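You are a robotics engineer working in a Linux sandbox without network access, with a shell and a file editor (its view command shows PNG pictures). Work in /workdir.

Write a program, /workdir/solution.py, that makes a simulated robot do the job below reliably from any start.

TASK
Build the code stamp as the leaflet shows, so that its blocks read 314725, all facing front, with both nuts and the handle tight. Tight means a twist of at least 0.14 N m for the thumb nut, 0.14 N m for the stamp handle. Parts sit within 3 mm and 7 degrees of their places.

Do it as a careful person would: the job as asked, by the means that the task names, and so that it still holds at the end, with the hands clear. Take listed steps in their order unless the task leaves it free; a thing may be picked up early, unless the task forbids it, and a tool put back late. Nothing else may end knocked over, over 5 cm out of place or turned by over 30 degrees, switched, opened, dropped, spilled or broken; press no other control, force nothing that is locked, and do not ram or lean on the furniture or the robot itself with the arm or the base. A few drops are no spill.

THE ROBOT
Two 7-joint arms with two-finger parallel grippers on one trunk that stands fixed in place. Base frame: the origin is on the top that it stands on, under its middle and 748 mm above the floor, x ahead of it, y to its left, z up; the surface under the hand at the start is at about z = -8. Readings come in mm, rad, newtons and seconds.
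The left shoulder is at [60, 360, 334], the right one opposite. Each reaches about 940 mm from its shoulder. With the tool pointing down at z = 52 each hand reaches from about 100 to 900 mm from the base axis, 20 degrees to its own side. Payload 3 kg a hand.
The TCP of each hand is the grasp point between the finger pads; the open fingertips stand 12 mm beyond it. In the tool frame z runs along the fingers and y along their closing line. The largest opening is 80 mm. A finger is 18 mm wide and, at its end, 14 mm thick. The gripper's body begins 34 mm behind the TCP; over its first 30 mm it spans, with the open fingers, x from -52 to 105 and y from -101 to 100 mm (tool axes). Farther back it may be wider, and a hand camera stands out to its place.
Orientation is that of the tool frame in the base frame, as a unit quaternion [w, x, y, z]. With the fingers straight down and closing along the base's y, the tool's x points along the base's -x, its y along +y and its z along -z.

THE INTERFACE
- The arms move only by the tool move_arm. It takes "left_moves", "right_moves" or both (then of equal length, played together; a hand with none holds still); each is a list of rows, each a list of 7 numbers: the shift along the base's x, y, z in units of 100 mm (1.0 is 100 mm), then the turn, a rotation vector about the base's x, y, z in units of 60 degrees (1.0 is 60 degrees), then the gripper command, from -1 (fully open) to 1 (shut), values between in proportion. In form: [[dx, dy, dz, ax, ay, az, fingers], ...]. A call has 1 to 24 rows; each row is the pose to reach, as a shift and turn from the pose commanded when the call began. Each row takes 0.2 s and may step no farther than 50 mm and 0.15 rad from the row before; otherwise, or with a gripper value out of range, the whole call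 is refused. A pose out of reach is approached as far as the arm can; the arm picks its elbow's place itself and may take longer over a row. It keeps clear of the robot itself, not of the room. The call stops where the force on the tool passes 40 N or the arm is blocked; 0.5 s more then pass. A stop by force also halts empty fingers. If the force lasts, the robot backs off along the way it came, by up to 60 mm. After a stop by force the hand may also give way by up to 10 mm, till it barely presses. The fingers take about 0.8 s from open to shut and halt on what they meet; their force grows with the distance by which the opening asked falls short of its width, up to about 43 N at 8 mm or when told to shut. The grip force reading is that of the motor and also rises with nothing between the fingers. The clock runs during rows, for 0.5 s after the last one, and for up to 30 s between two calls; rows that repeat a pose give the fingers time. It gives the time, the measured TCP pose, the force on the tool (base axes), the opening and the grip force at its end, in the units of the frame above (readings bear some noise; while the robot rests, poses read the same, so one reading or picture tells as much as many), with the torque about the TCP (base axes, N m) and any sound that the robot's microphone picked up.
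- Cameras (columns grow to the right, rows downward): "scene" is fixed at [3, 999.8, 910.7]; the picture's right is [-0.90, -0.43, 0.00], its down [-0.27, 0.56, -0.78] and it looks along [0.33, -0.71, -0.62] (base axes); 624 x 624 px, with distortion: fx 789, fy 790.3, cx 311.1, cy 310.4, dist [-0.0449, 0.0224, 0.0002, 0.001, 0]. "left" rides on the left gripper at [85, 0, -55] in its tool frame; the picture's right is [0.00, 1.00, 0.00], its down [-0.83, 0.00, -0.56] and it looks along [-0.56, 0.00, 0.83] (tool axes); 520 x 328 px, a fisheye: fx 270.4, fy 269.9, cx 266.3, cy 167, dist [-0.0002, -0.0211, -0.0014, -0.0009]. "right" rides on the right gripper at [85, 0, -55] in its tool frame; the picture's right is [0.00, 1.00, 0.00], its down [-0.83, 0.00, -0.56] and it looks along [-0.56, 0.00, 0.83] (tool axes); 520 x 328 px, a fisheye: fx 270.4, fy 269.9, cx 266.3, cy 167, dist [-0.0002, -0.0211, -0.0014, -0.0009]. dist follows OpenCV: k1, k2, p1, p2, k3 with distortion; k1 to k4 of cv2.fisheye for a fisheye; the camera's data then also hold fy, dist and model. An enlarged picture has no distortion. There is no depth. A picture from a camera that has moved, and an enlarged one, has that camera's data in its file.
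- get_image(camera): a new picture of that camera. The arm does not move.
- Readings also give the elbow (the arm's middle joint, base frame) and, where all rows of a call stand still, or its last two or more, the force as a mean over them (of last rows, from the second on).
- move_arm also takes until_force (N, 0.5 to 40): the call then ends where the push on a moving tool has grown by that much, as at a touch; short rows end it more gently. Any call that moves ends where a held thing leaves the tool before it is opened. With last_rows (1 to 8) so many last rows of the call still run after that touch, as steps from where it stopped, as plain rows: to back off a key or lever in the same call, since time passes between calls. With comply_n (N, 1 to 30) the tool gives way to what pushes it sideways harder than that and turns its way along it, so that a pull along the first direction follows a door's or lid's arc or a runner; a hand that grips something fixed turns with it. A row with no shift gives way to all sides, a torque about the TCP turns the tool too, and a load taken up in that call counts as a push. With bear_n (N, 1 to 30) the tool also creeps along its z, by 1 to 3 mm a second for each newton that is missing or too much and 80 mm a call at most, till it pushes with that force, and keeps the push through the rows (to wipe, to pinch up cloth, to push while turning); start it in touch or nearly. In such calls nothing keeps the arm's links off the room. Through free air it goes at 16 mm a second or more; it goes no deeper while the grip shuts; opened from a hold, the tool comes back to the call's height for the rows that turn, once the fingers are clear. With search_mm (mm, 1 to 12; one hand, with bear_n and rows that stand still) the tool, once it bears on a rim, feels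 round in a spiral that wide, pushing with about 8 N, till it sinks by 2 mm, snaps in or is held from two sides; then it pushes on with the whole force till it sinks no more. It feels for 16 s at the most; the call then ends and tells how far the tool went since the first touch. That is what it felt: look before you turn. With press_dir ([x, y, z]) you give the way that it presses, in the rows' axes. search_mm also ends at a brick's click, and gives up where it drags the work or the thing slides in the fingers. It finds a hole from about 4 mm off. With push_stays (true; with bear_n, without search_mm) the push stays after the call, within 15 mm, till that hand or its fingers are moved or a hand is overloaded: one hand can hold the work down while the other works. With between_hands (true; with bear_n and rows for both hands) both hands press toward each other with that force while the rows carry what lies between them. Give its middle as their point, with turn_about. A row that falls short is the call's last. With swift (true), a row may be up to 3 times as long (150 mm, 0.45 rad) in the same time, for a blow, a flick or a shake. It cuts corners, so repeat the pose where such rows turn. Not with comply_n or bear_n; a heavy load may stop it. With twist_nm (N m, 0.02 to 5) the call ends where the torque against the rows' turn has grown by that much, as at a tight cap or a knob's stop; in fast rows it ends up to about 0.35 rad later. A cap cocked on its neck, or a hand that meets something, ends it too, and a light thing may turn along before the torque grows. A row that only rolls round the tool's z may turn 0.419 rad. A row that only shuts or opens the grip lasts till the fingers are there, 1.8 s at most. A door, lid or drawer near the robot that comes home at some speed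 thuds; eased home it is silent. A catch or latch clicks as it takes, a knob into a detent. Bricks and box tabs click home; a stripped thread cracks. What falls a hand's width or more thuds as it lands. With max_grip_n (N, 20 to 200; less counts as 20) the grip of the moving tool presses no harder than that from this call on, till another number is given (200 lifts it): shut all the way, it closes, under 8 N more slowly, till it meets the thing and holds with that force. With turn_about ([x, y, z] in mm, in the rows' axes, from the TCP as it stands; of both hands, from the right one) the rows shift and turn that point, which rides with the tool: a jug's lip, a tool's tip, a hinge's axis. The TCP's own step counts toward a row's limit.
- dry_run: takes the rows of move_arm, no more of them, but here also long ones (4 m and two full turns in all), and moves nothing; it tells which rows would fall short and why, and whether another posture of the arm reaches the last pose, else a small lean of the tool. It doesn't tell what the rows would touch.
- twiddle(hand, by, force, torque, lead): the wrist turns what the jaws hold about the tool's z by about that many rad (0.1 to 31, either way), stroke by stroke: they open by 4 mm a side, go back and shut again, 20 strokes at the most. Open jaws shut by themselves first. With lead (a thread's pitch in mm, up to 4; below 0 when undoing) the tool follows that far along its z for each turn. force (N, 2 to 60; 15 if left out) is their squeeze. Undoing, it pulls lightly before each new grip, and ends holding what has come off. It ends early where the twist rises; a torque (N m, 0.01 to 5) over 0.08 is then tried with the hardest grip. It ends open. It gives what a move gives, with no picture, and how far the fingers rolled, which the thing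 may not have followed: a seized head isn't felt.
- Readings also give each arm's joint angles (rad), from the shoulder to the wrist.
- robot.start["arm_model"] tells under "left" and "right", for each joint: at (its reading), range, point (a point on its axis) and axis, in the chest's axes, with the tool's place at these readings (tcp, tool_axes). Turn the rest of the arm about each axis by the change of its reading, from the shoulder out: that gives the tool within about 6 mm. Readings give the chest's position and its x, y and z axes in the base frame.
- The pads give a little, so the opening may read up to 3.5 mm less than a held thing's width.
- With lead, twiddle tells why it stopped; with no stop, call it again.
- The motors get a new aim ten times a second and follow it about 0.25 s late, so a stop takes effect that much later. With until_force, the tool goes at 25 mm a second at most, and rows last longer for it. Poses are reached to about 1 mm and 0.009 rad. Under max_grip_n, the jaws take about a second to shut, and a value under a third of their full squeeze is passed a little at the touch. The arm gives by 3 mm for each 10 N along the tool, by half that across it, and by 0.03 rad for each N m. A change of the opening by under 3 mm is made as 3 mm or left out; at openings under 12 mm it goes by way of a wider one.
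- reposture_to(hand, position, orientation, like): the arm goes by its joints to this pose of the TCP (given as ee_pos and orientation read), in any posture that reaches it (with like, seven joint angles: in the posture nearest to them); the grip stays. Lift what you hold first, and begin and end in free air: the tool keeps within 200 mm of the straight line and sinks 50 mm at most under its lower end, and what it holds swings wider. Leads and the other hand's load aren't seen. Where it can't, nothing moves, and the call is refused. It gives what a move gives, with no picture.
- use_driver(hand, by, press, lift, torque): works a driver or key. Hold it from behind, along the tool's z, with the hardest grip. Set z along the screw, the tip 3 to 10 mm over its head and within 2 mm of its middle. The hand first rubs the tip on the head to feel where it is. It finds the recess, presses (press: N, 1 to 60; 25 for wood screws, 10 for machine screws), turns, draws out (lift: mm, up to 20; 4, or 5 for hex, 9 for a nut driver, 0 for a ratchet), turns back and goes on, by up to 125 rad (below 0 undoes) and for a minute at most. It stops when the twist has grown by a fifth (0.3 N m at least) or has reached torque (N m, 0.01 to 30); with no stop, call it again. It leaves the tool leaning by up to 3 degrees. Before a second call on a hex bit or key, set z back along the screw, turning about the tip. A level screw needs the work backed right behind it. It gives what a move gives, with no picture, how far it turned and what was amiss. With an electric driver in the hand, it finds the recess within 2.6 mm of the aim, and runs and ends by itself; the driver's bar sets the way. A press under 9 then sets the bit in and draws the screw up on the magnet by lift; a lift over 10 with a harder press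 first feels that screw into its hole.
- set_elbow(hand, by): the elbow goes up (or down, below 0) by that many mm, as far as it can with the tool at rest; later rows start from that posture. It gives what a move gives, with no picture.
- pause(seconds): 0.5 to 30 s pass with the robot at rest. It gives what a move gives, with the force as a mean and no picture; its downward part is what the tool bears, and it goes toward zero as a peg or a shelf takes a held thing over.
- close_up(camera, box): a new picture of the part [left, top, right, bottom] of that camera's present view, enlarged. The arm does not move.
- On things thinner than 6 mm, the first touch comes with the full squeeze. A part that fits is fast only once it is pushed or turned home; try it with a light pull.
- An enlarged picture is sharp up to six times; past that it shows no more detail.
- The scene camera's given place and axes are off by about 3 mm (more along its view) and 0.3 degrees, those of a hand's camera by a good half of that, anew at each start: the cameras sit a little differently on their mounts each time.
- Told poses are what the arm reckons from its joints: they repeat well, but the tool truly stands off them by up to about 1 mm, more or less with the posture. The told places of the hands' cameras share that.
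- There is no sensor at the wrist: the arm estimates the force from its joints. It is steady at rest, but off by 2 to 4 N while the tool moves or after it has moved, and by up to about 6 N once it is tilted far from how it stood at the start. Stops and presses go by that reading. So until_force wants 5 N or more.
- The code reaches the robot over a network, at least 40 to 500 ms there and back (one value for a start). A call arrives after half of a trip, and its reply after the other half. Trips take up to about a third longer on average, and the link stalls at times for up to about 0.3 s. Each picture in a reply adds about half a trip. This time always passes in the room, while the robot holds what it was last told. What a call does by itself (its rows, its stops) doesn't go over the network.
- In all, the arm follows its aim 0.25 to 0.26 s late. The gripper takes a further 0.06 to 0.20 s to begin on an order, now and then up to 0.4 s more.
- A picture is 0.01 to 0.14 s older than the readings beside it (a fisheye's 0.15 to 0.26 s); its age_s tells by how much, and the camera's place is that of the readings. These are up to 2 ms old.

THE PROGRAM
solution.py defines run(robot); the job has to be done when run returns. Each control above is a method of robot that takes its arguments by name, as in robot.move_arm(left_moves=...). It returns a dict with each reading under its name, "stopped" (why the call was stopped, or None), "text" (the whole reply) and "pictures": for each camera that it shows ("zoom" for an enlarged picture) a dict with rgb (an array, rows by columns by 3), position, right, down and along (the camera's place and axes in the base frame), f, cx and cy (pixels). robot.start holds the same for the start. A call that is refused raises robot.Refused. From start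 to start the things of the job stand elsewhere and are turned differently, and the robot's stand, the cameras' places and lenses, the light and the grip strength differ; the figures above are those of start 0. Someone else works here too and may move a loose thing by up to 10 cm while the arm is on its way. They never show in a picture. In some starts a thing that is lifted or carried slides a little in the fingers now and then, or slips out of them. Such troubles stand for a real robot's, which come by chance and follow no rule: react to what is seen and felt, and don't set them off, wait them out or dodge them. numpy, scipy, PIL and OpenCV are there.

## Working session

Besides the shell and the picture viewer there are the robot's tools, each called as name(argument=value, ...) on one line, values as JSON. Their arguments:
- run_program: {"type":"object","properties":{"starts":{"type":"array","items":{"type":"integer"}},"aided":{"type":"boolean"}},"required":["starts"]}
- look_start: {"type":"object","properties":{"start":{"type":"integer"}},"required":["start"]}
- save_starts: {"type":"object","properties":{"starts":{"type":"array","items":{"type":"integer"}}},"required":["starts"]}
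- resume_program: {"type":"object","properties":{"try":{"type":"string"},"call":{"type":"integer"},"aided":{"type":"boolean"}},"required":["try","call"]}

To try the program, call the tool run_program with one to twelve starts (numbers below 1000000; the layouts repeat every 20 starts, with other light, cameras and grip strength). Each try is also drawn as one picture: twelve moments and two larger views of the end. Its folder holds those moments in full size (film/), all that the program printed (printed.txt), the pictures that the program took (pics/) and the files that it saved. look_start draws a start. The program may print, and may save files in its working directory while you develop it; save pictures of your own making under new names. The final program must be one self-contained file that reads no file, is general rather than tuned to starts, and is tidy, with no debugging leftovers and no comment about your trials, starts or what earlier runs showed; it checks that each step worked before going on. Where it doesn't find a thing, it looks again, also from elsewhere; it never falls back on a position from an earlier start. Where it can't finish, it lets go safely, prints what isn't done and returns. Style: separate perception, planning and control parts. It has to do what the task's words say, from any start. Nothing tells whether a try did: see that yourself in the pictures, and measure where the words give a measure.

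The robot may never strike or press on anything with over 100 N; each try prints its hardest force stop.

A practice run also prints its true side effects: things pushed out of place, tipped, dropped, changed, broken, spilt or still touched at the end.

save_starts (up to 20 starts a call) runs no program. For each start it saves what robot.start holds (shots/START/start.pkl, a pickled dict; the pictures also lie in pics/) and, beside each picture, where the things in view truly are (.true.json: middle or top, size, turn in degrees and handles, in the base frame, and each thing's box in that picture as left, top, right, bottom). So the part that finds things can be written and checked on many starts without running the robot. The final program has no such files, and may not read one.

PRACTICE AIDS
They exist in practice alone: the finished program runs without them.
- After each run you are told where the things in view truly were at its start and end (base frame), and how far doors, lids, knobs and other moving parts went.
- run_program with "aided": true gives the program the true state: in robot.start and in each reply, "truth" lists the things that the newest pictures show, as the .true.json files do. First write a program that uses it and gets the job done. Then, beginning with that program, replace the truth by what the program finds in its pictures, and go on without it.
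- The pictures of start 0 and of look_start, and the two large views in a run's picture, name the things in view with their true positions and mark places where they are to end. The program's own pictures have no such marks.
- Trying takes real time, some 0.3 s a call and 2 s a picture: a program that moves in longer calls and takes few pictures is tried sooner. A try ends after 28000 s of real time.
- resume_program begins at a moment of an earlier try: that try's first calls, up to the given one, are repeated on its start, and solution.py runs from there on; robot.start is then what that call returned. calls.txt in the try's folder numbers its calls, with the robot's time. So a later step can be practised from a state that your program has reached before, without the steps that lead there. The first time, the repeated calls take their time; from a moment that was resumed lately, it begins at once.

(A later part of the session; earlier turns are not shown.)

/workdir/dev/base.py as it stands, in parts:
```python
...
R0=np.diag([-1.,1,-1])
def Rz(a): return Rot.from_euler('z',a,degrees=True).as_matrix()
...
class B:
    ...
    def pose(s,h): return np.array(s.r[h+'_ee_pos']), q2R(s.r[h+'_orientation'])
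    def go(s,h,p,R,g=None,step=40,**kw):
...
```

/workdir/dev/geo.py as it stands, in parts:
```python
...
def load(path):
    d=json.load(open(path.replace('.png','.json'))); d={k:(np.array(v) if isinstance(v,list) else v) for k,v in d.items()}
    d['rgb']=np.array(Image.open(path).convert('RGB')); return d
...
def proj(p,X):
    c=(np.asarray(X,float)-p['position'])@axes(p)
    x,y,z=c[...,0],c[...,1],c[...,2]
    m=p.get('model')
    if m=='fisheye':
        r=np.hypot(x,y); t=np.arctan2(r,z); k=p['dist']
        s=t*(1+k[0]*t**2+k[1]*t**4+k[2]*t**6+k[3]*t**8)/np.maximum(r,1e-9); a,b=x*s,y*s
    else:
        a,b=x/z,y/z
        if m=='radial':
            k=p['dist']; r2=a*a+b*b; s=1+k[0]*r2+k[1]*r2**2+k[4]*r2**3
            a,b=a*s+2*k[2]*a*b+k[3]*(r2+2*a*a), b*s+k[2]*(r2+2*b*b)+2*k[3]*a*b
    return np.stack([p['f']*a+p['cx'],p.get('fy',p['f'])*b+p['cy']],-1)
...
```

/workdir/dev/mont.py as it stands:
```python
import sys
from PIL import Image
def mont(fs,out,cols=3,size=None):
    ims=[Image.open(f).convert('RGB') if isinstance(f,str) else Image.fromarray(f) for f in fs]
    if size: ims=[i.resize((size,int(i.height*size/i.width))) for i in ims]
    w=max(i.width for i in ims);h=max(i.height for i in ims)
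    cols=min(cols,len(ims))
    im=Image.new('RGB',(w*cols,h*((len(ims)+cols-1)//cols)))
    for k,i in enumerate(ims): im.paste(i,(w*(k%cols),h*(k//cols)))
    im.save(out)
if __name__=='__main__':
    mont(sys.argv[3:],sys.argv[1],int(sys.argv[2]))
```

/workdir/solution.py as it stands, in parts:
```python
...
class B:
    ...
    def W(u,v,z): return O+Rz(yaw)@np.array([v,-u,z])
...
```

View /tmp/a.png

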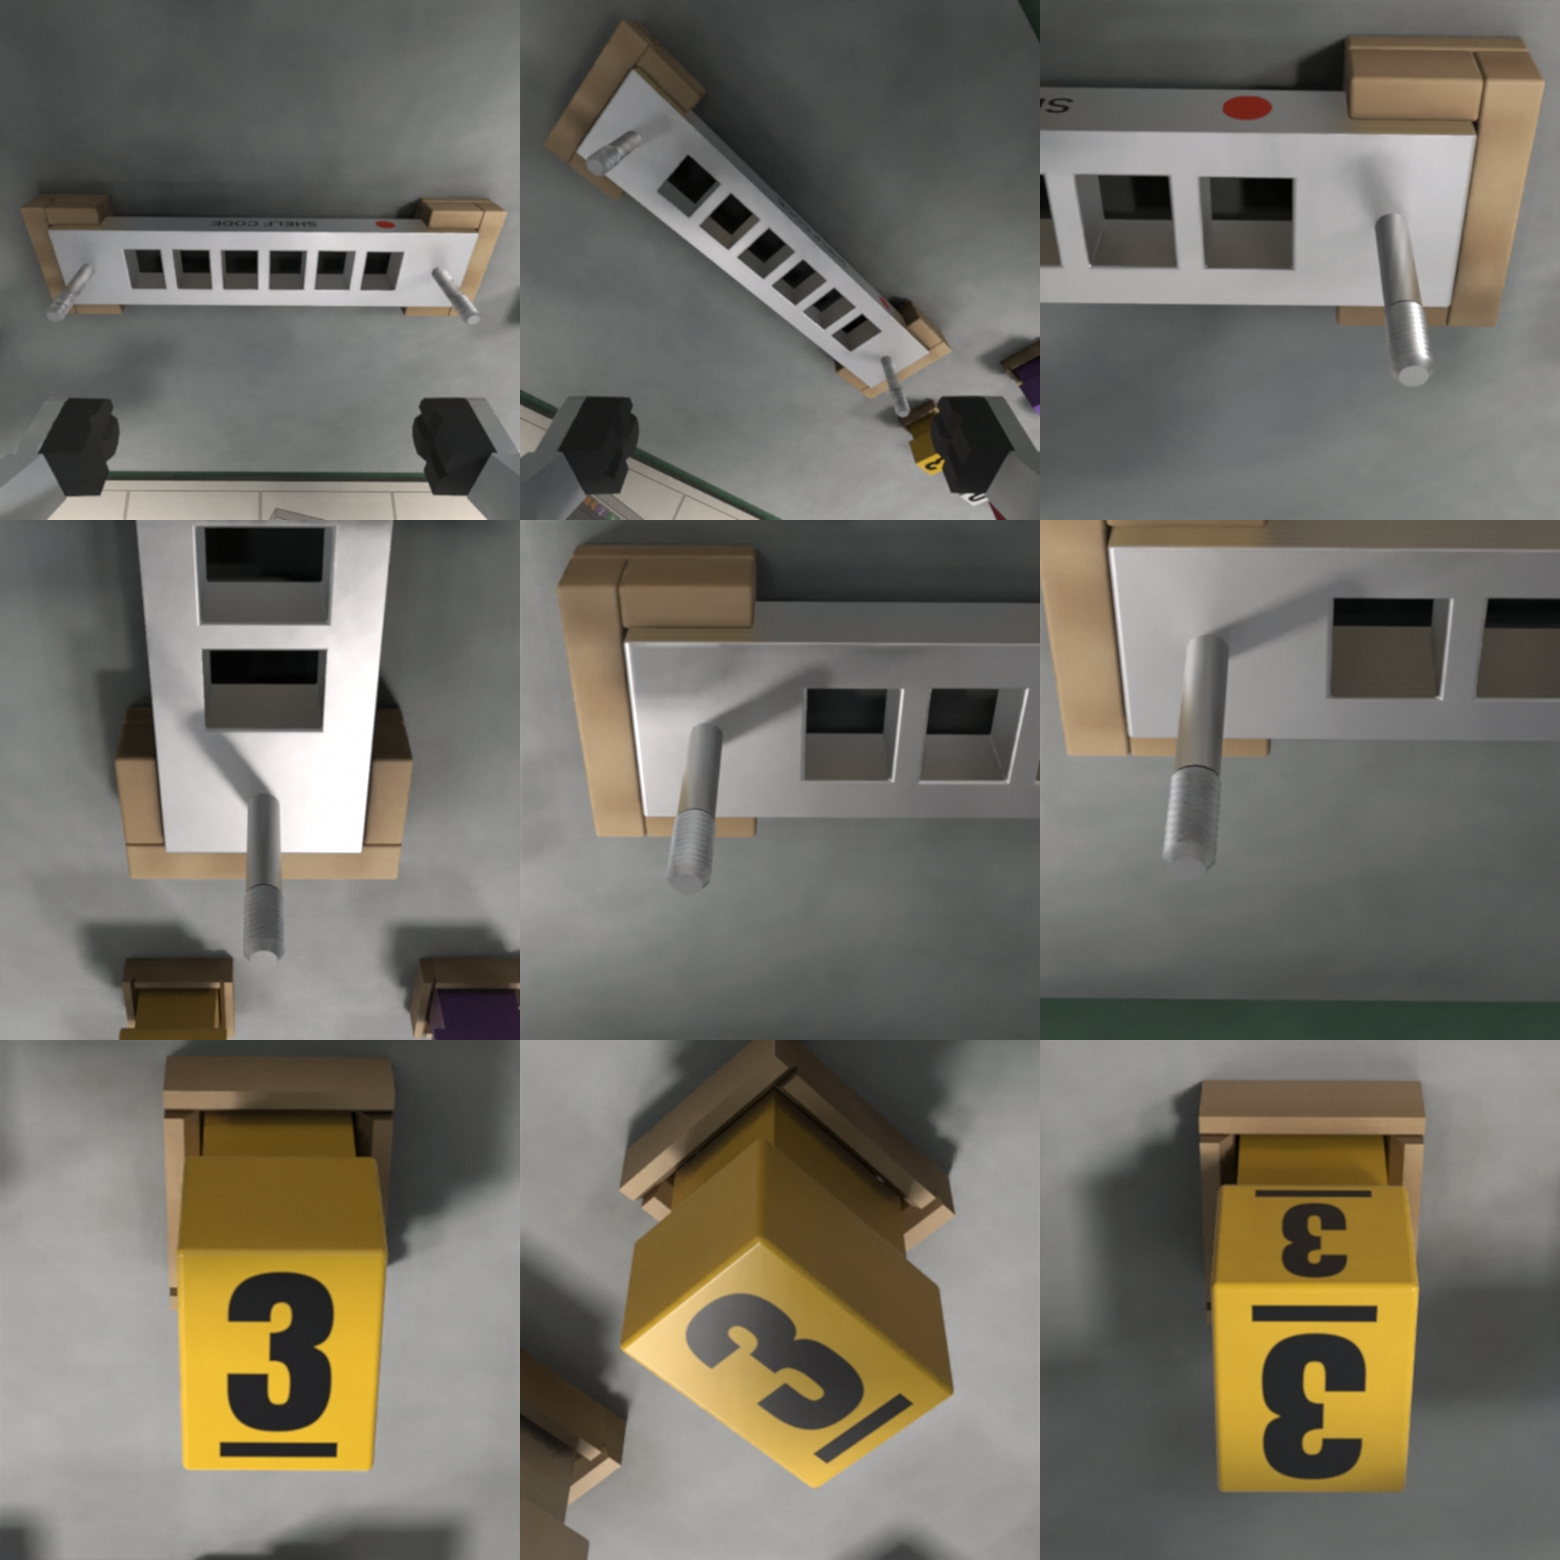

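View /tmp/b.png

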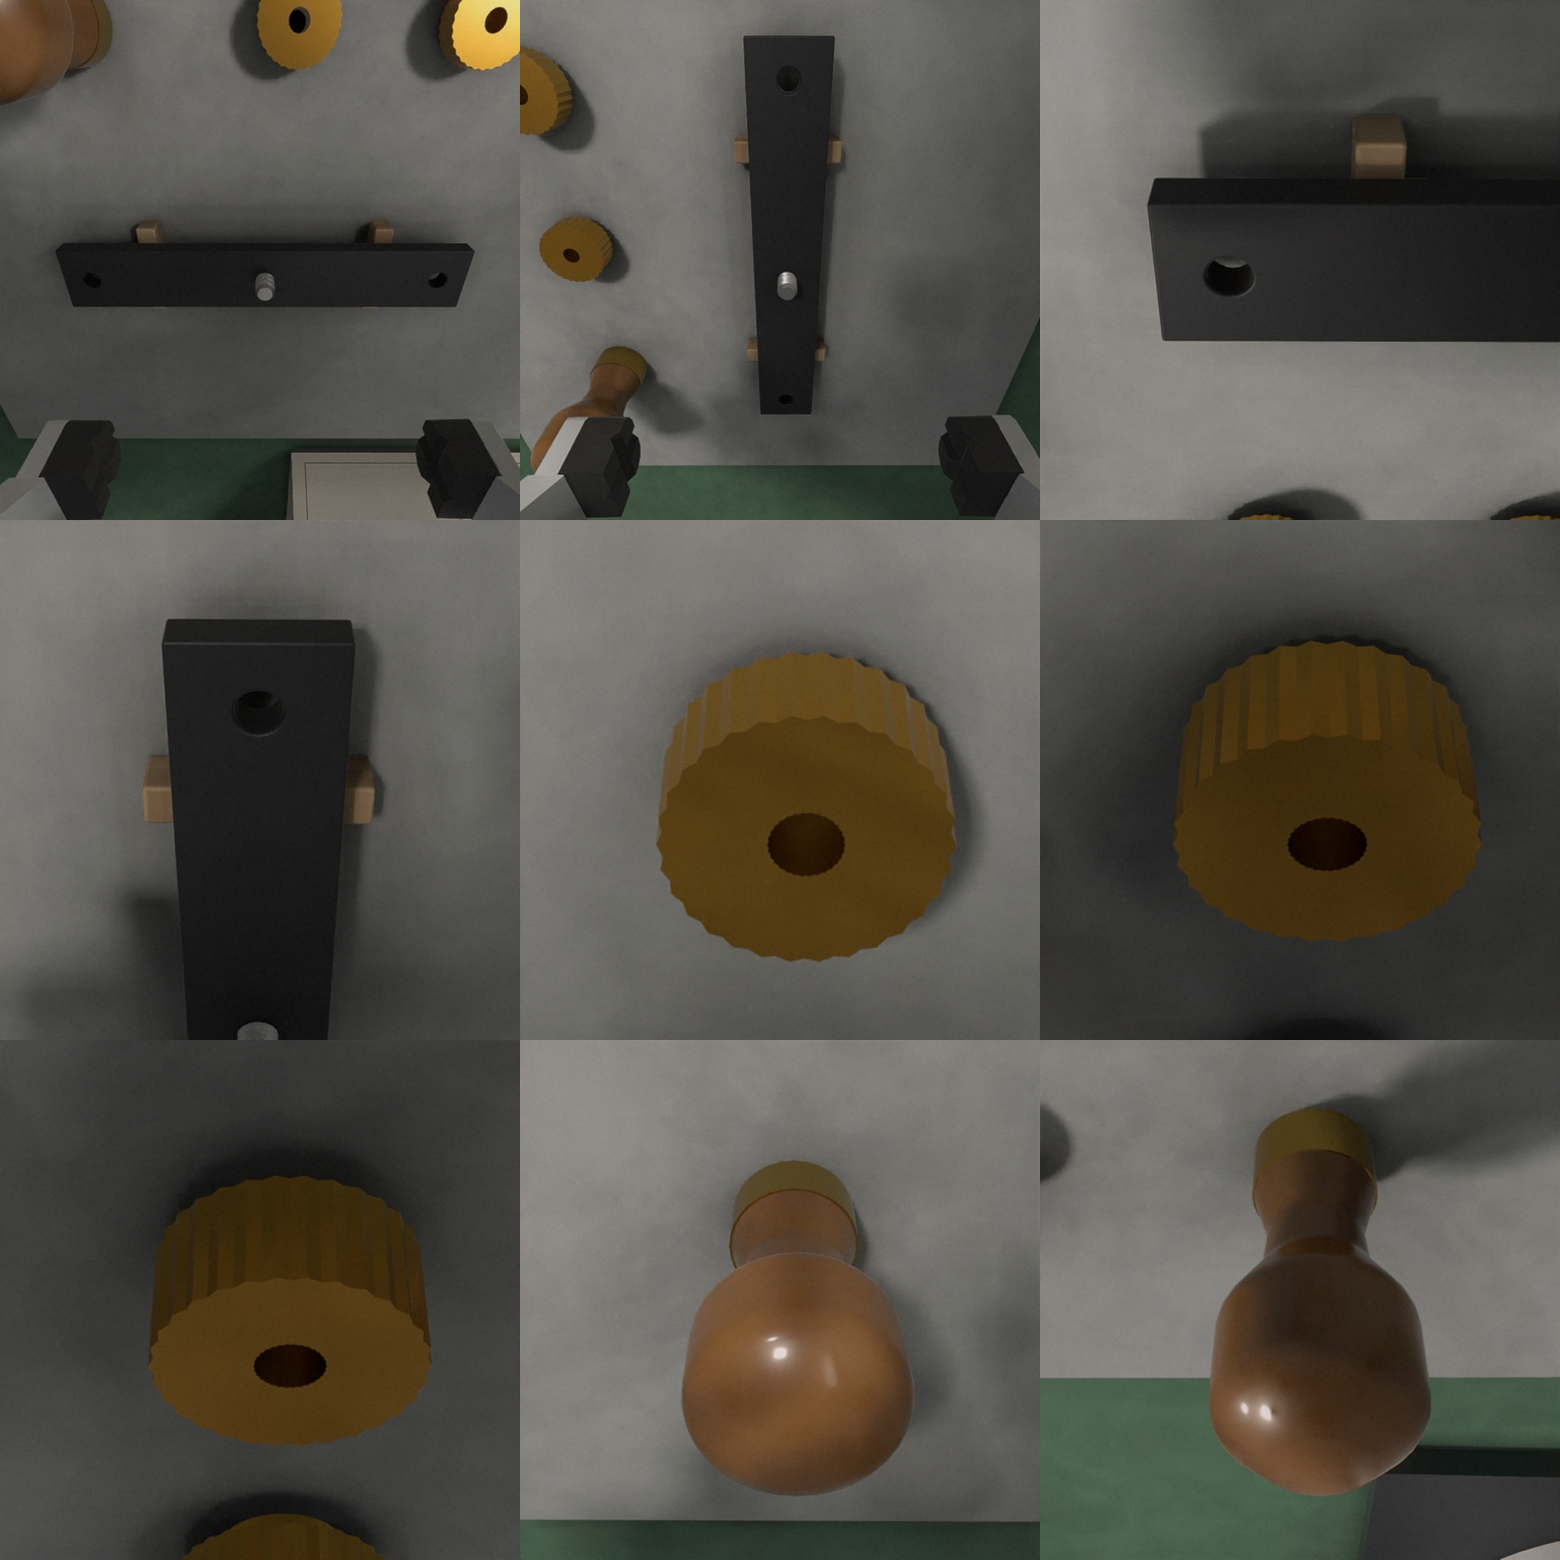

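```bash
mkdir -p /workdir/src; cd /workdir; cat > src/10_geometry.py <<'E'
# ----------------------------------------------------------------------------
# Geometry
# ----------------------------------------------------------------------------

UP = np.array([0.0, 0.0, 1.0])


def unit(v):
    v = np.asarray(v, float)
    return v / np.maximum(np.linalg.norm(v, axis=-1, keepdims=True), 1e-12)


def turn(axis, degrees):
    """Rotation matrix about 'x', 'y' or 'z'."""
    return Rotation.from_euler(axis, degrees, degrees=True).as_matrix()


def from_rotvec(w):
    return Rotation.from_rotvec(w).as_matrix()


def to_rotvec(R):
    return Rotation.from_matrix(R).as_rotvec()


def angle_between(a, b):
    return np.degrees(np.arccos(np.clip(unit(a) @ unit(b), -1, 1)))


def swing(a, b):
    """The smallest rotation that takes direction a to direction b."""
    axis = np.cross(a, b)
    if np.linalg.norm(axis) < 1e-9:
        axis = np.cross(a, [0.3, 0.8, 0.52])
    return from_rotvec(unit(axis) * np.radians(angle_between(a, b)))


def heading(v):
    return np.degrees(np.arctan2(v[1], v[0]))


def wrap(degrees):
    return (degrees + 180.0) % 360.0 - 180.0


class Pose:
    """A rigid transform: rotation R and position p (mm)."""

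    def __init__(self, R=None, p=(0, 0, 0)):
        self.R = np.eye(3) if R is None else np.array(R, float)
        self.p = np.array(p, float)

    def __matmul__(self, other):
        return Pose(self.R @ other.R, self.R @ other.p + self.p)

    def __call__(self, points):
        return np.asarray(points, float) @ self.R.T + self.p

    def inverse(self):
        return Pose(self.R.T, -self.R.T @ self.p)

    def local(self, points):
        return (np.asarray(points, float) - self.p) @ self.R

    def shifted(self, by):
        return Pose(self.R, self.p + by)

    def raised(self, height):
        return self.shifted(UP * height)

    def at_height(self, z):
        return Pose(self.R, [self.p[0], self.p[1], z])

    def nudged(self, step):
        """Shifted by step[:3] and turned about its own origin by step[3:]."""
        return Pose(from_rotvec(step[3:]) @ self.R, self.p + step[:3])

    def step_to(self, other):
        return np.r_[other.p - self.p, to_rotvec(other.R @ self.R.T)]

    def gap_to(self, other):
        """Distance (mm) and angle (degrees) to another pose."""
        step = self.step_to(other)
        return np.linalg.norm(step[:3]), np.degrees(np.linalg.norm(step[3:]))

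    @property
    def yaw(self):
        return heading(self.R[:, 0])

    @property
    def tilt(self):
        return angle_between(self.R[:, 2], UP)


# Kinds of edges: against the background, within the part, and round a hole.
OUTLINE, CREASE, HOLE = 0, 1, 2


class Box:
    """A box with rounded edges, given by two opposite corners."""

    def __init__(self, low, high, bevel=0.0, spacing=1.5, counts=None):
        self.low, self.high, self.bevel = np.array(low, float), np.array(high, float), bevel
        self.spacing, self.counts = spacing, counts

    @cached_property
    def ridges(self):
        """Points on the edges of the unrounded core, with their faces' normals."""
        middle, half = (self.low + self.high) / 2, (self.high - self.low) / 2
        rows = []
        for k, s, t in product(range(3), (-1, 1), (-1, 1)):
            along, first, second = np.eye(3)[k], s * np.eye(3)[k - 1], t * np.eye(3)[k - 2]
            count = self.counts[k] if self.counts else max(2, int(2 * half[k] / self.spacing))
            for x in np.linspace(-1, 1, count) * (half[k] - min(1.5, half[k] / 2)):
                point = middle + (half - self.bevel) * (first + second) + x * along
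                rows.append([point, along, first, second])
        return np.array(rows).transpose(1, 0, 2)

    def edges(self, eye):
        points, along, first, second = self.ridges
        sight = eye - points
        faces = ((sight * first).sum(1) > self.bevel) * 1 + ((sight * second).sum(1) > self.bevel)
        normals = unit(np.cross(along, sight))
        normals *= np.sign((normals * (first + second)).sum(1) + 1e-9)[:, None]
        outward = np.where((faces == 1)[:, None], normals, unit(first + second))
        kinds = np.where(faces == 1, OUTLINE, CREASE)
        return points + self.bevel * outward, normals, kinds, faces > 0

    def distance(self, points):
        middle, half = (self.low + self.high) / 2, (self.high - self.low) / 2
        beyond = np.abs(points - middle) - half + self.bevel
        return (np.linalg.norm(np.maximum(beyond, 0), axis=-1)
                + np.minimum(beyond.max(-1), 0) - self.bevel)

    @cached_property
    def hulls(self):
        return [np.array(list(product(*zip(self.low, self.high))))]


class Lathe:
    """A turned solid about a line parallel to z; profile rows are (radius, z), rising."""

    def __init__(self, profile, centre=(0, 0), spacing=1.5):
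        self.profile = np.array(profile, float)
        self.centre = np.array([*centre, 0.0])
        self.spacing = spacing

    @cached_property
    def skin(self):
        """Points along the closed profile, and outward normals there."""
        line = np.vstack([[0, self.profile[0, 1]], self.profile, [0, self.profile[-1, 1]]])
        points, normals = [], []
        for a, b in zip(line[:-1], line[1:]):
            length = np.linalg.norm(b - a)
            if length > 1e-6:
                for t in np.linspace(0, 1, max(2, int(length / self.spacing) + 1)):
                    points.append(a + t * (b - a))
                    normals.append([(b - a)[1] / length, (a - b)[0] / length])
        return np.array(points), np.array(normals)

    def edges(self, eye):
        points, normals = self.skin
        count = max(16, int(2 * np.pi * points[:, 0].max() / self.spacing))
        around = np.linspace(0, 2 * np.pi, count + 1)
        radial = np.stack([np.cos(around), np.sin(around), 0 * around], -1)[:, None]
        grid = self.centre + radial * points[:, :1] + UP * points[:, 1:]
        facing = radial * normals[:, :1] + UP * normals[:, 1:]
        seen = ((eye - grid) * facing).sum(-1)
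        found, outward = [], []
        for a, b in ((np.s_[:-1], np.s_[1:]), (np.s_[:-1, :-1], np.s_[:-1, 1:])):
            flips = seen[a] * seen[b] < 0
            t = (seen[a][flips] / (seen[a][flips] - seen[b][flips]))[:, None]
            found.append(grid[a][flips] * (1 - t) + grid[b][flips] * t)
            outward.append(unit(facing[a][flips] * (1 - t) + facing[b][flips] * t))
        found, outward = np.vstack(found), np.vstack(outward)
        return found, outward, np.full(len(found), OUTLINE), np.ones(len(found), bool)

    def distance(self, points):
        """Distance to the surface, near enough for hiding and clearance tests."""
        radii, heights = self.profile.T
        z = points[..., 2]
        radius = np.linalg.norm((points - self.centre)[..., :2], axis=-1)
        side = radius - np.interp(z, heights, radii)
        ends = np.maximum(heights[0] - z, z - heights[-1])
        return (np.hypot(np.maximum(side, 0), np.maximum(ends, 0))
                + np.minimum(np.maximum(side, ends), 0))

    @cached_property
    def hulls(self):
        around = np.linspace(0, 2 * np.pi, 20, endpoint=False)
        ring = np.stack([np.cos(around), np.sin(around), 0 * around], -1)
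        rings = [self.centre + ring * r + UP * z for r, z in self.profile]
        return [np.vstack(pair) for pair in zip(rings[:-1], rings[1:])]


class Rim:
    """A line drawn on a face that looks along +z (or -z), such as the lip of a hole."""

    def __init__(self, points, tangents, centre, kind, facing=1):
        self.points, self.tangents = np.array(points, float), np.array(tangents, float)
        self.centre, self.kind, self.facing = np.array(centre, float), kind, facing

    @classmethod
    def circle(cls, centre, radius, count, kind=HOLE, facing=1):
        around = np.linspace(0, 2 * np.pi, count, endpoint=False)
        radial = np.stack([np.cos(around), np.sin(around), 0 * around], -1)
        return cls(centre + radius * radial, np.cross(UP, radial), centre, kind, facing)

    @classmethod
    def rectangle(cls, centre, width, depth, count=6):
        points, tangents = [], []
        half = np.array([width, depth, 0]) / 2
        for k, side, t in product((0, 1), (-1, 1), np.linspace(-0.75, 0.75, count)):
            points.append(centre + half * (side * np.eye(3)[k] + t * np.eye(3)[1 - k]))
            tangents.append(np.eye(3)[1 - k])
        return cls(points, tangents, centre, HOLE)

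    def edges(self, eye):
        sight = unit(eye - self.points)
        normals = unit(np.cross(self.tangents, sight))
        normals *= np.sign((normals * (self.points - self.centre)).sum(1))[:, None]
        return self.points, normals, np.full(len(sight), self.kind), sight[:, 2] * self.facing > 0.2


class Shape:
    """The solids of a part and the rims on them, in the part's own frame."""

    MARCH = np.r_[1.0:10:1.0, 10:40:2.0, 40:100:4.0]

    def __init__(self, solids, rims=(), unseen=()):
        self.drawn = list(solids) + list(rims)
        self.solids = list(solids) + list(unseen)
        self.hulls = [hull for solid in self.solids for hull in solid.hulls]
        self.corners = np.vstack(self.hulls)
        self.middle = (self.corners.min(0) + self.corners.max(0)) / 2
        self.radius = np.linalg.norm(self.corners - self.middle, axis=1).max()

    def distance(self, points):
        return np.min([solid.distance(points) for solid in self.solids], axis=0)

    def blocks(self, points, directions):
        """Whether rays from the points run into the shape."""
        steps = points[:, None] + directions[:, None] * self.MARCH[:, None]
        return self.distance(steps).min(1) < -0.15

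    def edges(self, eye):
        """Edge points seen from the eye, their outward normals across the sight, and kinds."""
        points, normals, kinds, shown = map(np.concatenate, zip(*(d.edges(eye) for d in self.drawn)))
        points, normals, kinds = points[shown], normals[shown], kinds[shown]
        sight = unit(eye - points)
        backed = (kinds == OUTLINE) & self.blocks(points + 0.4 * normals, -sight)
        kinds = np.where(backed, CREASE, kinds)
        shown = ~self.blocks(points, sight)
        return points[shown], normals[shown], kinds[shown]
E
cat > dev/hdr.py <<'E'
from functools import cached_property
from itertools import product
import cv2, numpy as np, pickle
from scipy.spatial.transform import Rotation
exec(open('/workdir/src/10_geometry.py').read())
E
cat > dev/dims.py <<'E'
exec(open('/workdir/dev/hdr.py').read())
import sys; sys.path.insert(0,'/workdir/dev')
from mont import mont
from scipy.optimize import least_squares
from scipy.ndimage import map_coordinates
class Pic:
    def __init__(s,p):
        M=np.stack([p['right'],p['down'],p['along']],1); U,_,V=np.linalg.svd(M)
        s.cam=Pose(U@V,p['position']); s.f=p['f']; s.c=np.array([p['cx'],p['cy']]); s.rgb=p['rgb']
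        s.im=cv2.GaussianBlur(np.sqrt(p['rgb'].astype(np.float32)),(0,0),0.8)
    def proj(s,X):
        c=s.cam.local(X); return s.f*c[...,:2]/c[...,2:]+s.c
def measure(pic,X,N,K,R):
    uv=pic.proj(X); n=unit(pic.proj(X+0.1*N)-uv); t=n[:,::-1]*[1,-1]
    s=np.arange(-R-1,R+1.01,0.5)
    g=uv[:,None,None]+n[:,None,None]*s[None,:,None,None]+t[:,None,None]*np.arange(-2,3)[None,None,:,None]
    P=np.stack([map_coordinates(pic.im[...,c],[g[...,1],g[...,0]],order=1,mode='nearest') for c in range(3)],-1).mean(2)
    d=P[:,2:]-P[:,:-2]; sc=np.linalg.norm(d,axis=-1); s=s[1:-1]
    sc=np.where((K==HOLE)[:,None],np.maximum(d.mean(-1),0)*1.7,sc)
    k=np.clip((sc*np.exp(-0.5*(s/R)**2)).argmax(1),1,len(s)-2); i=np.arange(len(k))
    a,b,c=sc[i,k-1],sc[i,k],sc[i,k+1]
    off=s[k]+0.5*np.clip(0.5*(a-c)/np.minimum(a-2*b+c,-1e-6),-1,1)
    ok=(b>0.12)&(uv.min(1)>5)&(uv.max(1)<514)
    return uv+n*off[:,None],n,ok,b
def fitdims(pics,pose0,make,d0,free,ranges=(12,8,5,3,3,2),poses=None,sig=(1,1,1,.004,.004,.004),hold=2):
    d=dict(d0); poses=poses or [pose0]*len(pics); base=list(poses)
    for it,R in enumerate(ranges):
        sh=make(d); rows=[]; fr=free if it>=hold else []
        sh2=[make({**d,k:d[k]+0.01}) for k in fr]
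        J=[];r=[];W=[]
        for vi,(pic,P) in enumerate(zip(pics,poses)):
            eye=P.local(pic.cam.p)
            def alle(s): return list(map(np.concatenate,zip(*(x.edges(eye) for x in s.drawn))))
            X,N,K,S=alle(sh); S=S&~sh.blocks(X,unit(eye-X))
            m,n,ok,st=measure(pic,P(X),N@P.R.T,K,R*max(1,pic.f/np.linalg.norm(eye)/6)); ok&=S
            def res(P,X): return ((pic.proj(P(X))-m)*n).sum(1)
            r0=res(P,X); j=np.zeros((len(X),6*len(pics)+len(fr)))
            for k in range(6):
                e=np.zeros(6);e[k]=1e-4; j[:,6*vi+k]=(res(P.nudged(e),X)-r0)/1e-4
            for k,s2 in enumerate(sh2):
                X2=alle(s2)[0]
                if len(X2)!=len(X):
                    from scipy.spatial import cKDTree
                    X2=X2[cKDTree(X2).query(X)[1]]
                j[:,6*len(pics)+k]=(res(P,X2)-r0)/0.01
            J.append(j[ok]);r.append(r0[ok]);W.append(np.where(K[ok]==CREASE,.6,1))
            pic.last=(pic.proj(P(X))[ok],m[ok],r0[ok])
        J=np.vstack(J);r=np.concatenate(r);W=np.concatenate(W); x=np.zeros(J.shape[1])
        pr=np.r_[np.tile(1/np.array(sig)**2,len(pics)),np.full(len(fr),1.)]
        for _ in range(8):
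            e=r+J@x; w=W/(1+(e/max(R/4,.6))**2)**2
            x=-np.linalg.solve(J.T@(J*w[:,None])+np.diag(pr),J.T@(w*r))
        poses=[P.nudged(x[6*i:6*i+6]) for i,P in enumerate(poses)]
        for k,key in enumerate(fr): d[key]+=x[6*len(pics)+k]
    print({k:round(float(v),2) for k,v in d.items()})
    out=[]
    for pic,P in zip(pics,poses):
        print('  ',np.round(P.p,2),np.round(Rotation.from_matrix(P.R).as_euler('xyz',degrees=True),2),'med',np.round(np.median(np.abs(pic.last[2])),2))
        im=pic.rgb.copy()
        for a,b,e in zip(*pic.last):
            cv2.circle(im,tuple(np.round(a*4).astype(int)),3,(0,255,0) if abs(e)<1 else (255,0,255),-1,cv2.LINE_AA,2)
        out.append(im)
    return d,poses,out
E
cat > /tmp/d1.py <<'E'
exec(open('/workdir/dev/dims.py').read())
L=pickle.load(open('/workdir/runs/005_start10/log.pkl','rb'))
def frame(d):
    return Shape([Box([-86,-d['w'],-d['h']],[86,d['w'],0],0.3,counts=(40,8,3))]+[Lathe([(d['pr'],0),(d['pr'],d['ph']-.8),(d['pr']-.8,d['ph'])],(s*d['px'],0)) for s in (-1,1)],
      [Rim.rectangle(np.array([(i-2.5)*d['pitch'],0,0]),d['a'],d['b']) for i in range(6)])
pics=[Pic(L[i]['pic']) for i in range(9)]
d,P,o=fitdims(pics,Pose(turn('z',-87),[316,62,22]),frame,dict(w=18,h=13,pr=3,ph=34,px=74,pitch=20,a=15.5,b=19.5),['w','h','pr','ph','px','pitch','a','b'],ranges=(12,10,8,6,5,3,3,2,2),hold=1)
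mont([o[i] for i in (0,2,5,6,7,8)],'/tmp/a.png',3)
E
python3 /tmp/d1.py
```

```text
{'w': 18.13, 'h': 13.83, 'pr': 2.81, 'ph': 33.1, 'px': 74.12, 'pitch': 20.0, 'a': 15.01, 'b': 18.79}
   [314.79  62.16  22.42] [-6.000e-02 -2.000e-01 -8.739e+01] med 0.15
   [314.89  61.04  22.6 ] [  0.    -0.37 -87.4 ] med 0.2
   [316.22  60.26  22.75] [-2.000e-02 -4.300e-01 -8.733e+01] med 0.32
   [317.11  60.86  22.69] [  0.09  -0.15 -87.33] med 0.18
   [318.    62.05  22.74] [-1.000e-02 -9.000e-02 -8.727e+01] med 0.26
   [315.02  61.91  22.73] [-1.500e-01 -3.000e-02 -8.735e+01] med 0.34
   [316.33  60.63  21.89] [-7.000e-02 -1.000e-02 -8.734e+01] med 0.41
   [317.7   61.81  22.17] [ -0.     0.36 -87.5 ] med 0.33
   [318.11  61.63  22.26] [ 5.000e-02  3.600e-01 -8.738e+01] med 0.36
```

View /tmp/a.png

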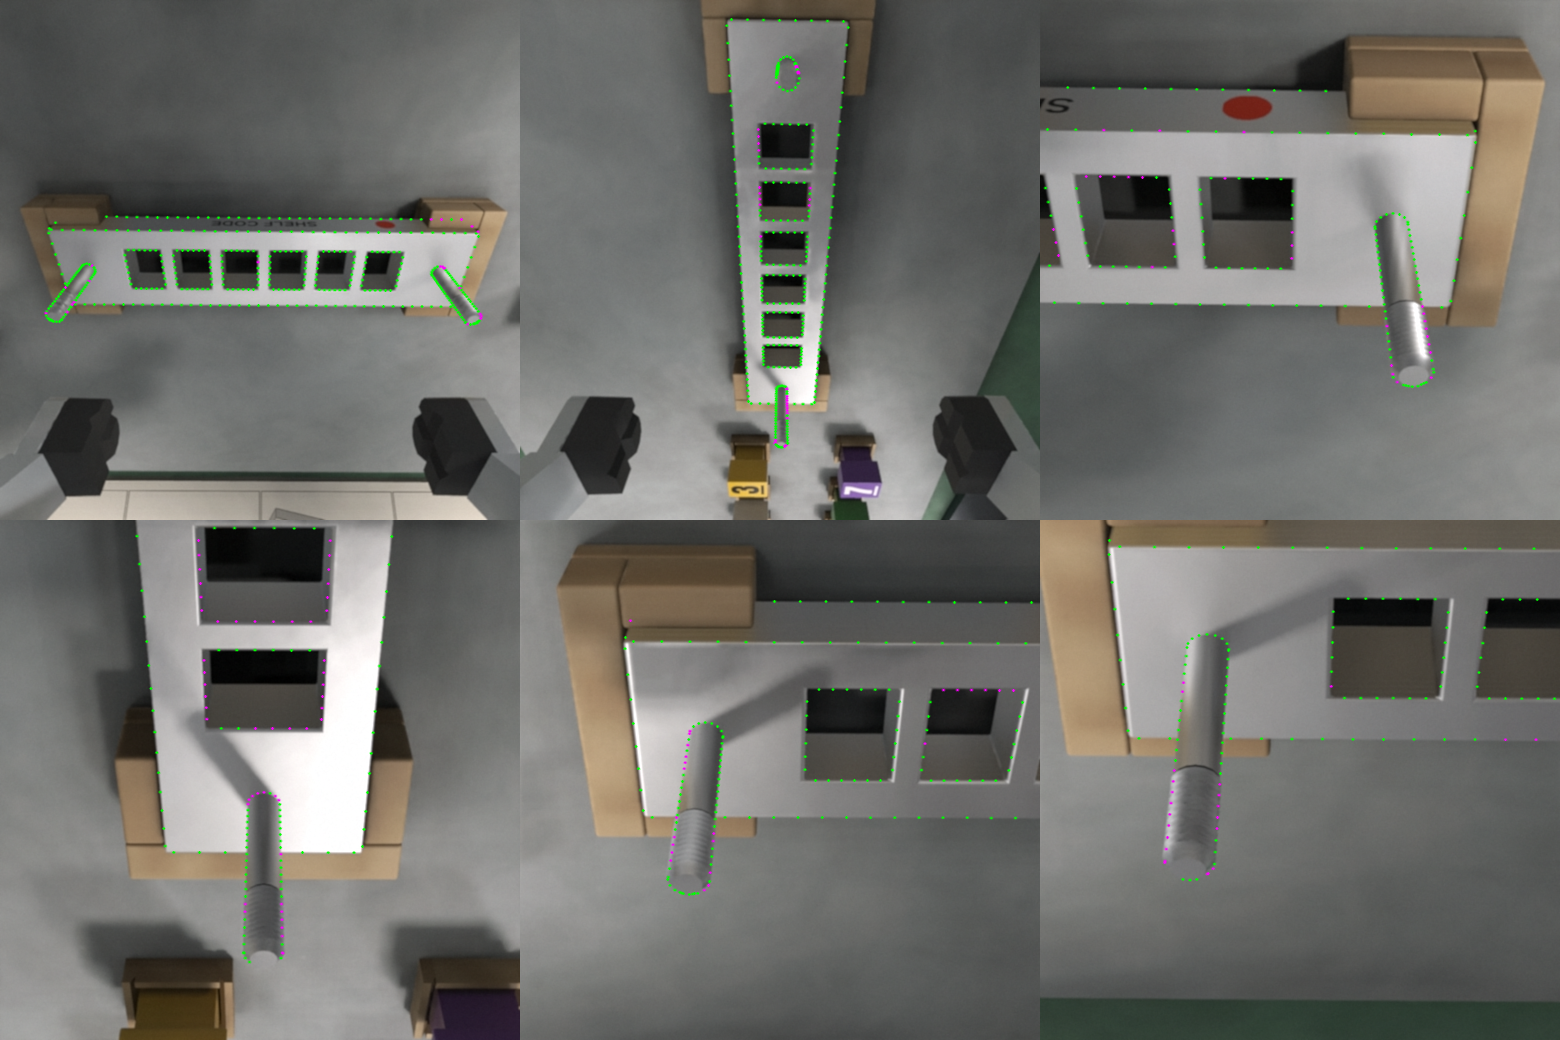

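```bash
cd /workdir; cat > /tmp/d2.py <<'E'
exec(open('/workdir/dev/dims.py').read())
L=pickle.load(open('/workdir/runs/005_start10/log.pkl','rb'))
M=pickle.load(open('/workdir/runs/004_start4/log.pkl','rb'))
def block(d):
    return Shape([Box([-8.5,-12,16-d['h']],[8.5,12,16],d['r'],counts=(10,12,8)),Box([-d['a'],-d['b'],-d['s']],[d['a'],d['b'],16-d['h']+1],d['r'],counts=(8,10,10))])
pics=[Pic(L[i]['pic']) for i in (9,10,11,12,13)]+[Pic(M[i]['pic']) for i in (0,1,2)]
def cor(psi): return np.array([316.4,62,0])*0+turn('z',psi)@np.array([-1.55,0,0])
P0=[Pose(turn('z',-87.4),np.array([329.3,212.6,19.5])+cor(psi)) for psi in (180,135,90,45,0)]+[Pose(turn('z',-85),[280,82,25])]*2+[Pose(turn('z',-85),[280,82,54.5])]
d,P,o=fitdims(pics,None,block,dict(h=14,r=.6,a=7,b=9,s=14),['h','r','a','b','s'],ranges=(12,10,8,6,5,3,3,2,2,1.5),hold=2,poses=P0)
o1=[o[i] for i in (1,6,7)]
def plate(d):
    return Shape([Box([-86,-d['w'],-d['h']],[86,d['w'],0],0.4,counts=(40,8,3)),Lathe([(d['pr'],0),(d['pr'],d['ph']-.8),(d['pr']-.8,d['ph'])])],
      [Rim.circle(np.array([s*d['px'],0,0]),d['hr'],16,kind=CREASE) for s in (-1,1)])
pics=[Pic(L[i]['pic']) for i in range(14,22)]
d,P,o=fitdims(pics,Pose(turn('z',-87.4),[376,-165,22]),plate,dict(w=14,h=8,pr=4,ph=11,px=74,hr=4),['w','h','pr','ph','px','hr'],ranges=(12,10,8,6,5,3,3,2,2),hold=2,sig=(1,1,1,.003,.003,.004))
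o1+=[o[5]]
def nut(d):
    return Shape([Lathe([(d['r'],-d['h']),(d['r'],0)])],[Rim.circle(np.zeros(3),d['hr'],16)])
pics=[Pic(L[i]['pic']) for i in range(22,26)]
d,P,o=fitdims(pics,Pose(turn('z',-87.4),[283,-99,19]),nut,dict(r=12.8,h=15,hr=3.3),['h','hr'],ranges=(16,12,10,8,6,5,3,3,2,2),hold=3,sig=(1,1,1,.002,.002,.004))
o1+=[o[2]]
# handle: carve the profile from the outlines
pics=[Pic(L[i]['pic']) for i in range(26,30)]
prof=[(11.5,0),(11.5,9),(12,9.1),(12,12),(9,24),(9.5,32),(17,44),(18,52),(18,60),(14,67),(6,71)]
H=Shape([Lathe(prof)])
P=Pose(np.eye(3),[289,-234,4])
pic=pics[3]; X,N,K=H.edges(P.local(pic.cam.p)); im=pic.rgb.copy()
for a in pic.proj(P(X)): cv2.circle(im,tuple(np.round(a).astype(int)),1,(0,255,0),-1)
mont(o1+[im],'/tmp/a.png',3)
E
python3 /tmp/d2.py
```

```text
{'h': 15.32, 'r': 0.78, 'a': 7.2, 'b': 9.14, 's': 13.17}
   [331.08 212.43  19.79] [ -0.88   0.1  -87.55] med 0.18
   [331.01 211.27  20.48] [  1.15  -1.02 -87.31] med 0.34
   [329.78 211.59  19.71] [  0.21   1.23 -87.47] med 0.27
   [328.43 211.35  19.96] [ -1.09  -0.86 -87.58] med 0.44
   [328.66 212.78  19.38] [ 1.450e+00  4.000e-02 -8.711e+01] med 0.25
   [280.35  83.06  23.92] [-7.000e-02  1.440e+00 -8.489e+01] med 0.18
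   [280.43  83.19  23.6 ] [  0.16  -0.86 -84.76] med 0.31
   [279.37  83.45  52.95] [  0.78  -0.7  -85.19] med 0.64
{'w': 13.91, 'h': 7.9, 'pr': 4.06, 'ph': 9.98, 'px': 74.12, 'hr': 3.79}
   [ 376.93 -163.21   22.16] [ 3.000e-02 -1.200e-01 -8.722e+01] med 0.07
   [ 378.03 -164.15   22.43] [ 4.000e-02 -1.700e-01 -8.729e+01] med 0.11
   [ 378.54 -166.14   23.  ] [ 2.000e-02  2.300e-01 -8.724e+01] med 0.15
   [ 377.15 -167.52   22.37] [  0.17   0.14 -87.23] med 0.21
   [ 375.36 -167.66   22.29] [  0.17   0.12 -87.23] med 0.12
   [ 375.46 -167.54   22.42] [ -0.41   0.12 -87.19] med 0.26
   [ 378.64 -166.17   23.21] [-2.000e-02 -5.600e-01 -8.723e+01] med 0.21
   [ 372.2  -164.8    28.43] [  0.     0.15 -87.02] med 0.18
{'r': 12.8, 'h': 14.27, 'hr': 3.29}
   [283.75 -97.14  19.7 ] [ 5.00e-02 -6.00e-02 -8.74e+01] med 1.1
   [285.29 -99.68  20.12] [-4.50e-01 -5.00e-02 -8.74e+01] med 0.99
   [ 283.22 -100.23   18.98] [-2.00e-02 -1.10e-01 -8.74e+01] med 1.45
   [285.36 -98.57  20.66] [ 6.000e-02  4.000e-01 -8.739e+01] med 0.48
```

View /tmp/a.png

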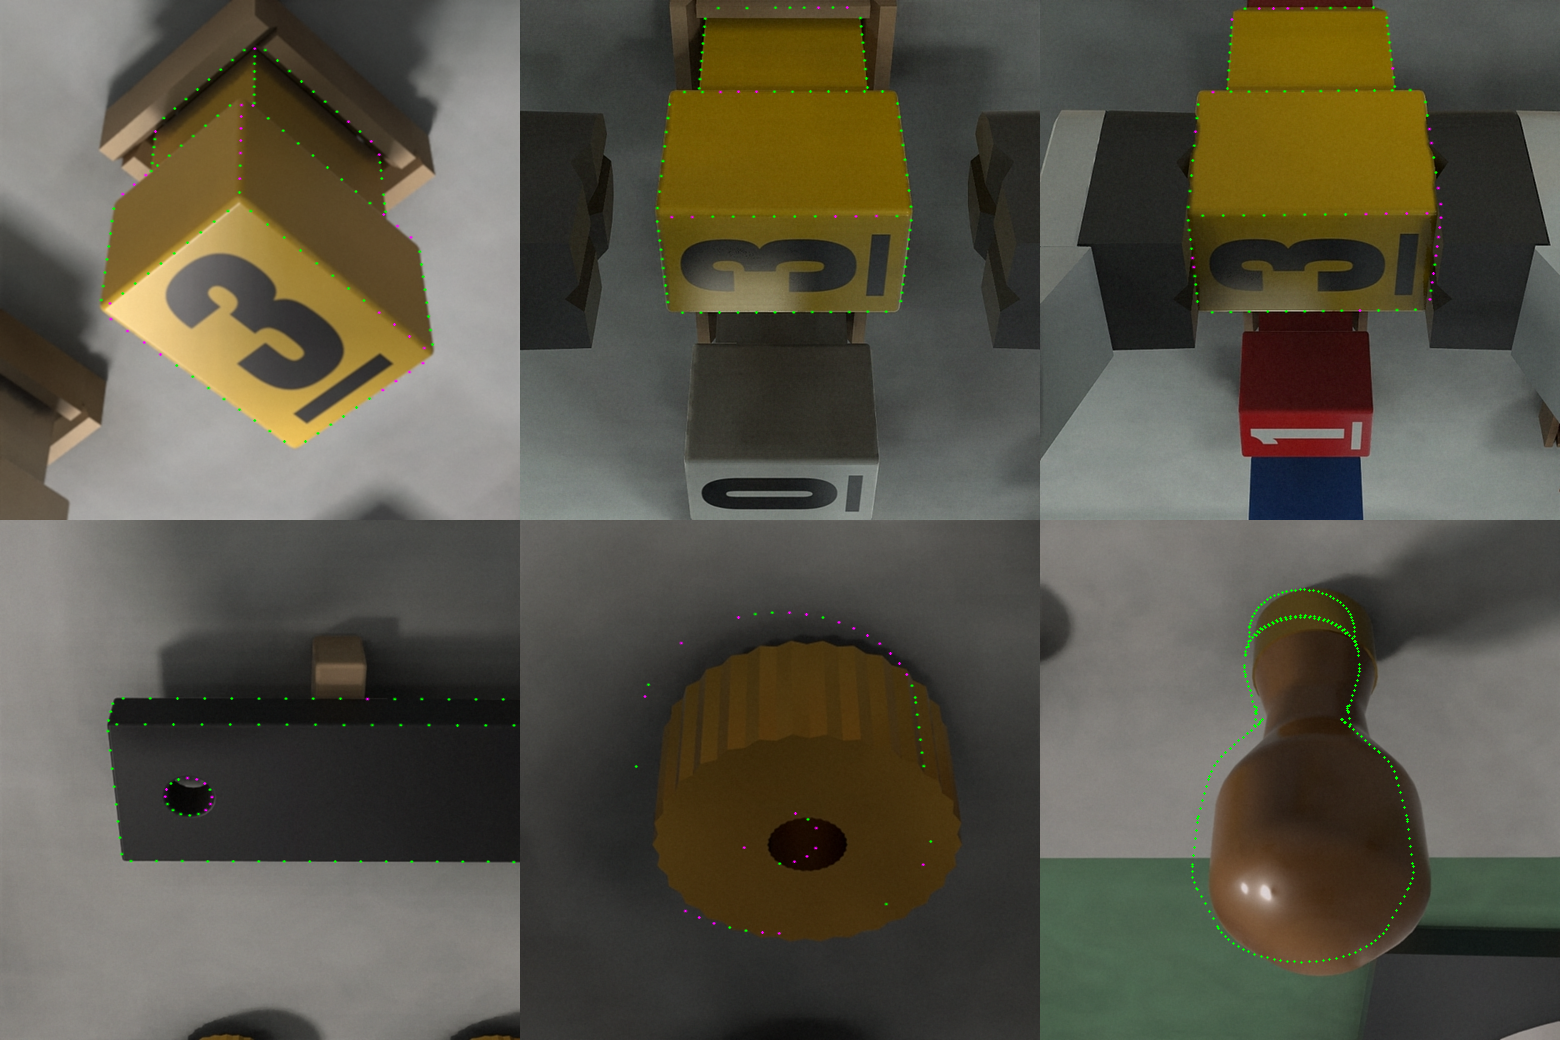

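```bash
cd /workdir; cat dev/base.py > solution.py; cat >> solution.py <<'E'
def run(robot):
    b=B(robot); h='right'
    b.go('left',[450,560,330],R0)
    b.go('right',[400,-50,307],R0)
    T=np.array([316.,100,100]); RT=Rz(93)@R0
    b.go(h,T,RT)
    cur=np.zeros(6)
    def mv(pts,tag,**kw):
        nonlocal cur
        rows=[[float(x) for x in list((np.array(p)-cur)[:3]/100)+list((np.array(p)-cur)[3:]/60)+[-1]] for p in pts]
        b.r=robot.move_arm(right_moves=rows,**kw); cur=np.array(pts[-1],float)
        p,R=b.pose(h); e=np.r_[p-T,Rot.from_matrix(R@RT.T).as_rotvec(degrees=True)]-cur
        print(tag,np.round(e[:3],1),np.round(e[3:],1),b.r['right_joint angles'],b.r['right_ft_force'])
    z=np.zeros(6)
    mv([z]*3,'rest')
    for rep in range(2):
      for d in ([0,0,10,0,0,0],[5,0,0,0,0,0],[0,5,0,0,0,0],[4,4,6,1,1,2],[-4,-4,6,-1,-1,-2]):
        mv([d,d,d,z,z],'step %s'%d)
    for ox in (0,.3,.6,.9,1.2):
        o=np.array([ox,0,0,0,0,0]); d=o+[4,4,6,1,1,2]
        mv([d,d,d,o,o],'diag off %s'%ox)
    for oy in (0,.3,.6,.9,1.2):
        o=np.array([0,oy,0,0,0,0]); d=o+[4,4,6,1,1,2]
        mv([d,d,d,o,o],'diag offy %s'%oy)
    for rep in range(3):
        d=np.array([4,4,6,1,1,2.])
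        mv([d*a*(-1)**i for i,a in enumerate(np.linspace(1,0,12))],'dither')
    for k in range(1,11):
        mv([[0,0,-1.5*k,0,0,0]],'down %d'%k)
    mv([z,z],'back')
    for n in (3,10,20):
        mv([[0,0,10,0,0,0]]*3+[[0,0,10-20*(i+1)/n,0,0,0] for i in range(n)],'slow descent %d'%n)
    mv([z,z],'back')
    for k in range(1,11):
        mv([[0.4*k,0,0,0,0,0]],'x %d'%k)
    for k in range(1,11):
        mv([[4,0.4*k,0,0,0,0]],'y %d'%k)
    for k in range(3):
        b.r=robot.pause(seconds=3); print(b.pose(h)[0]-T-cur[:3])
E
```

```text
(no output)
```

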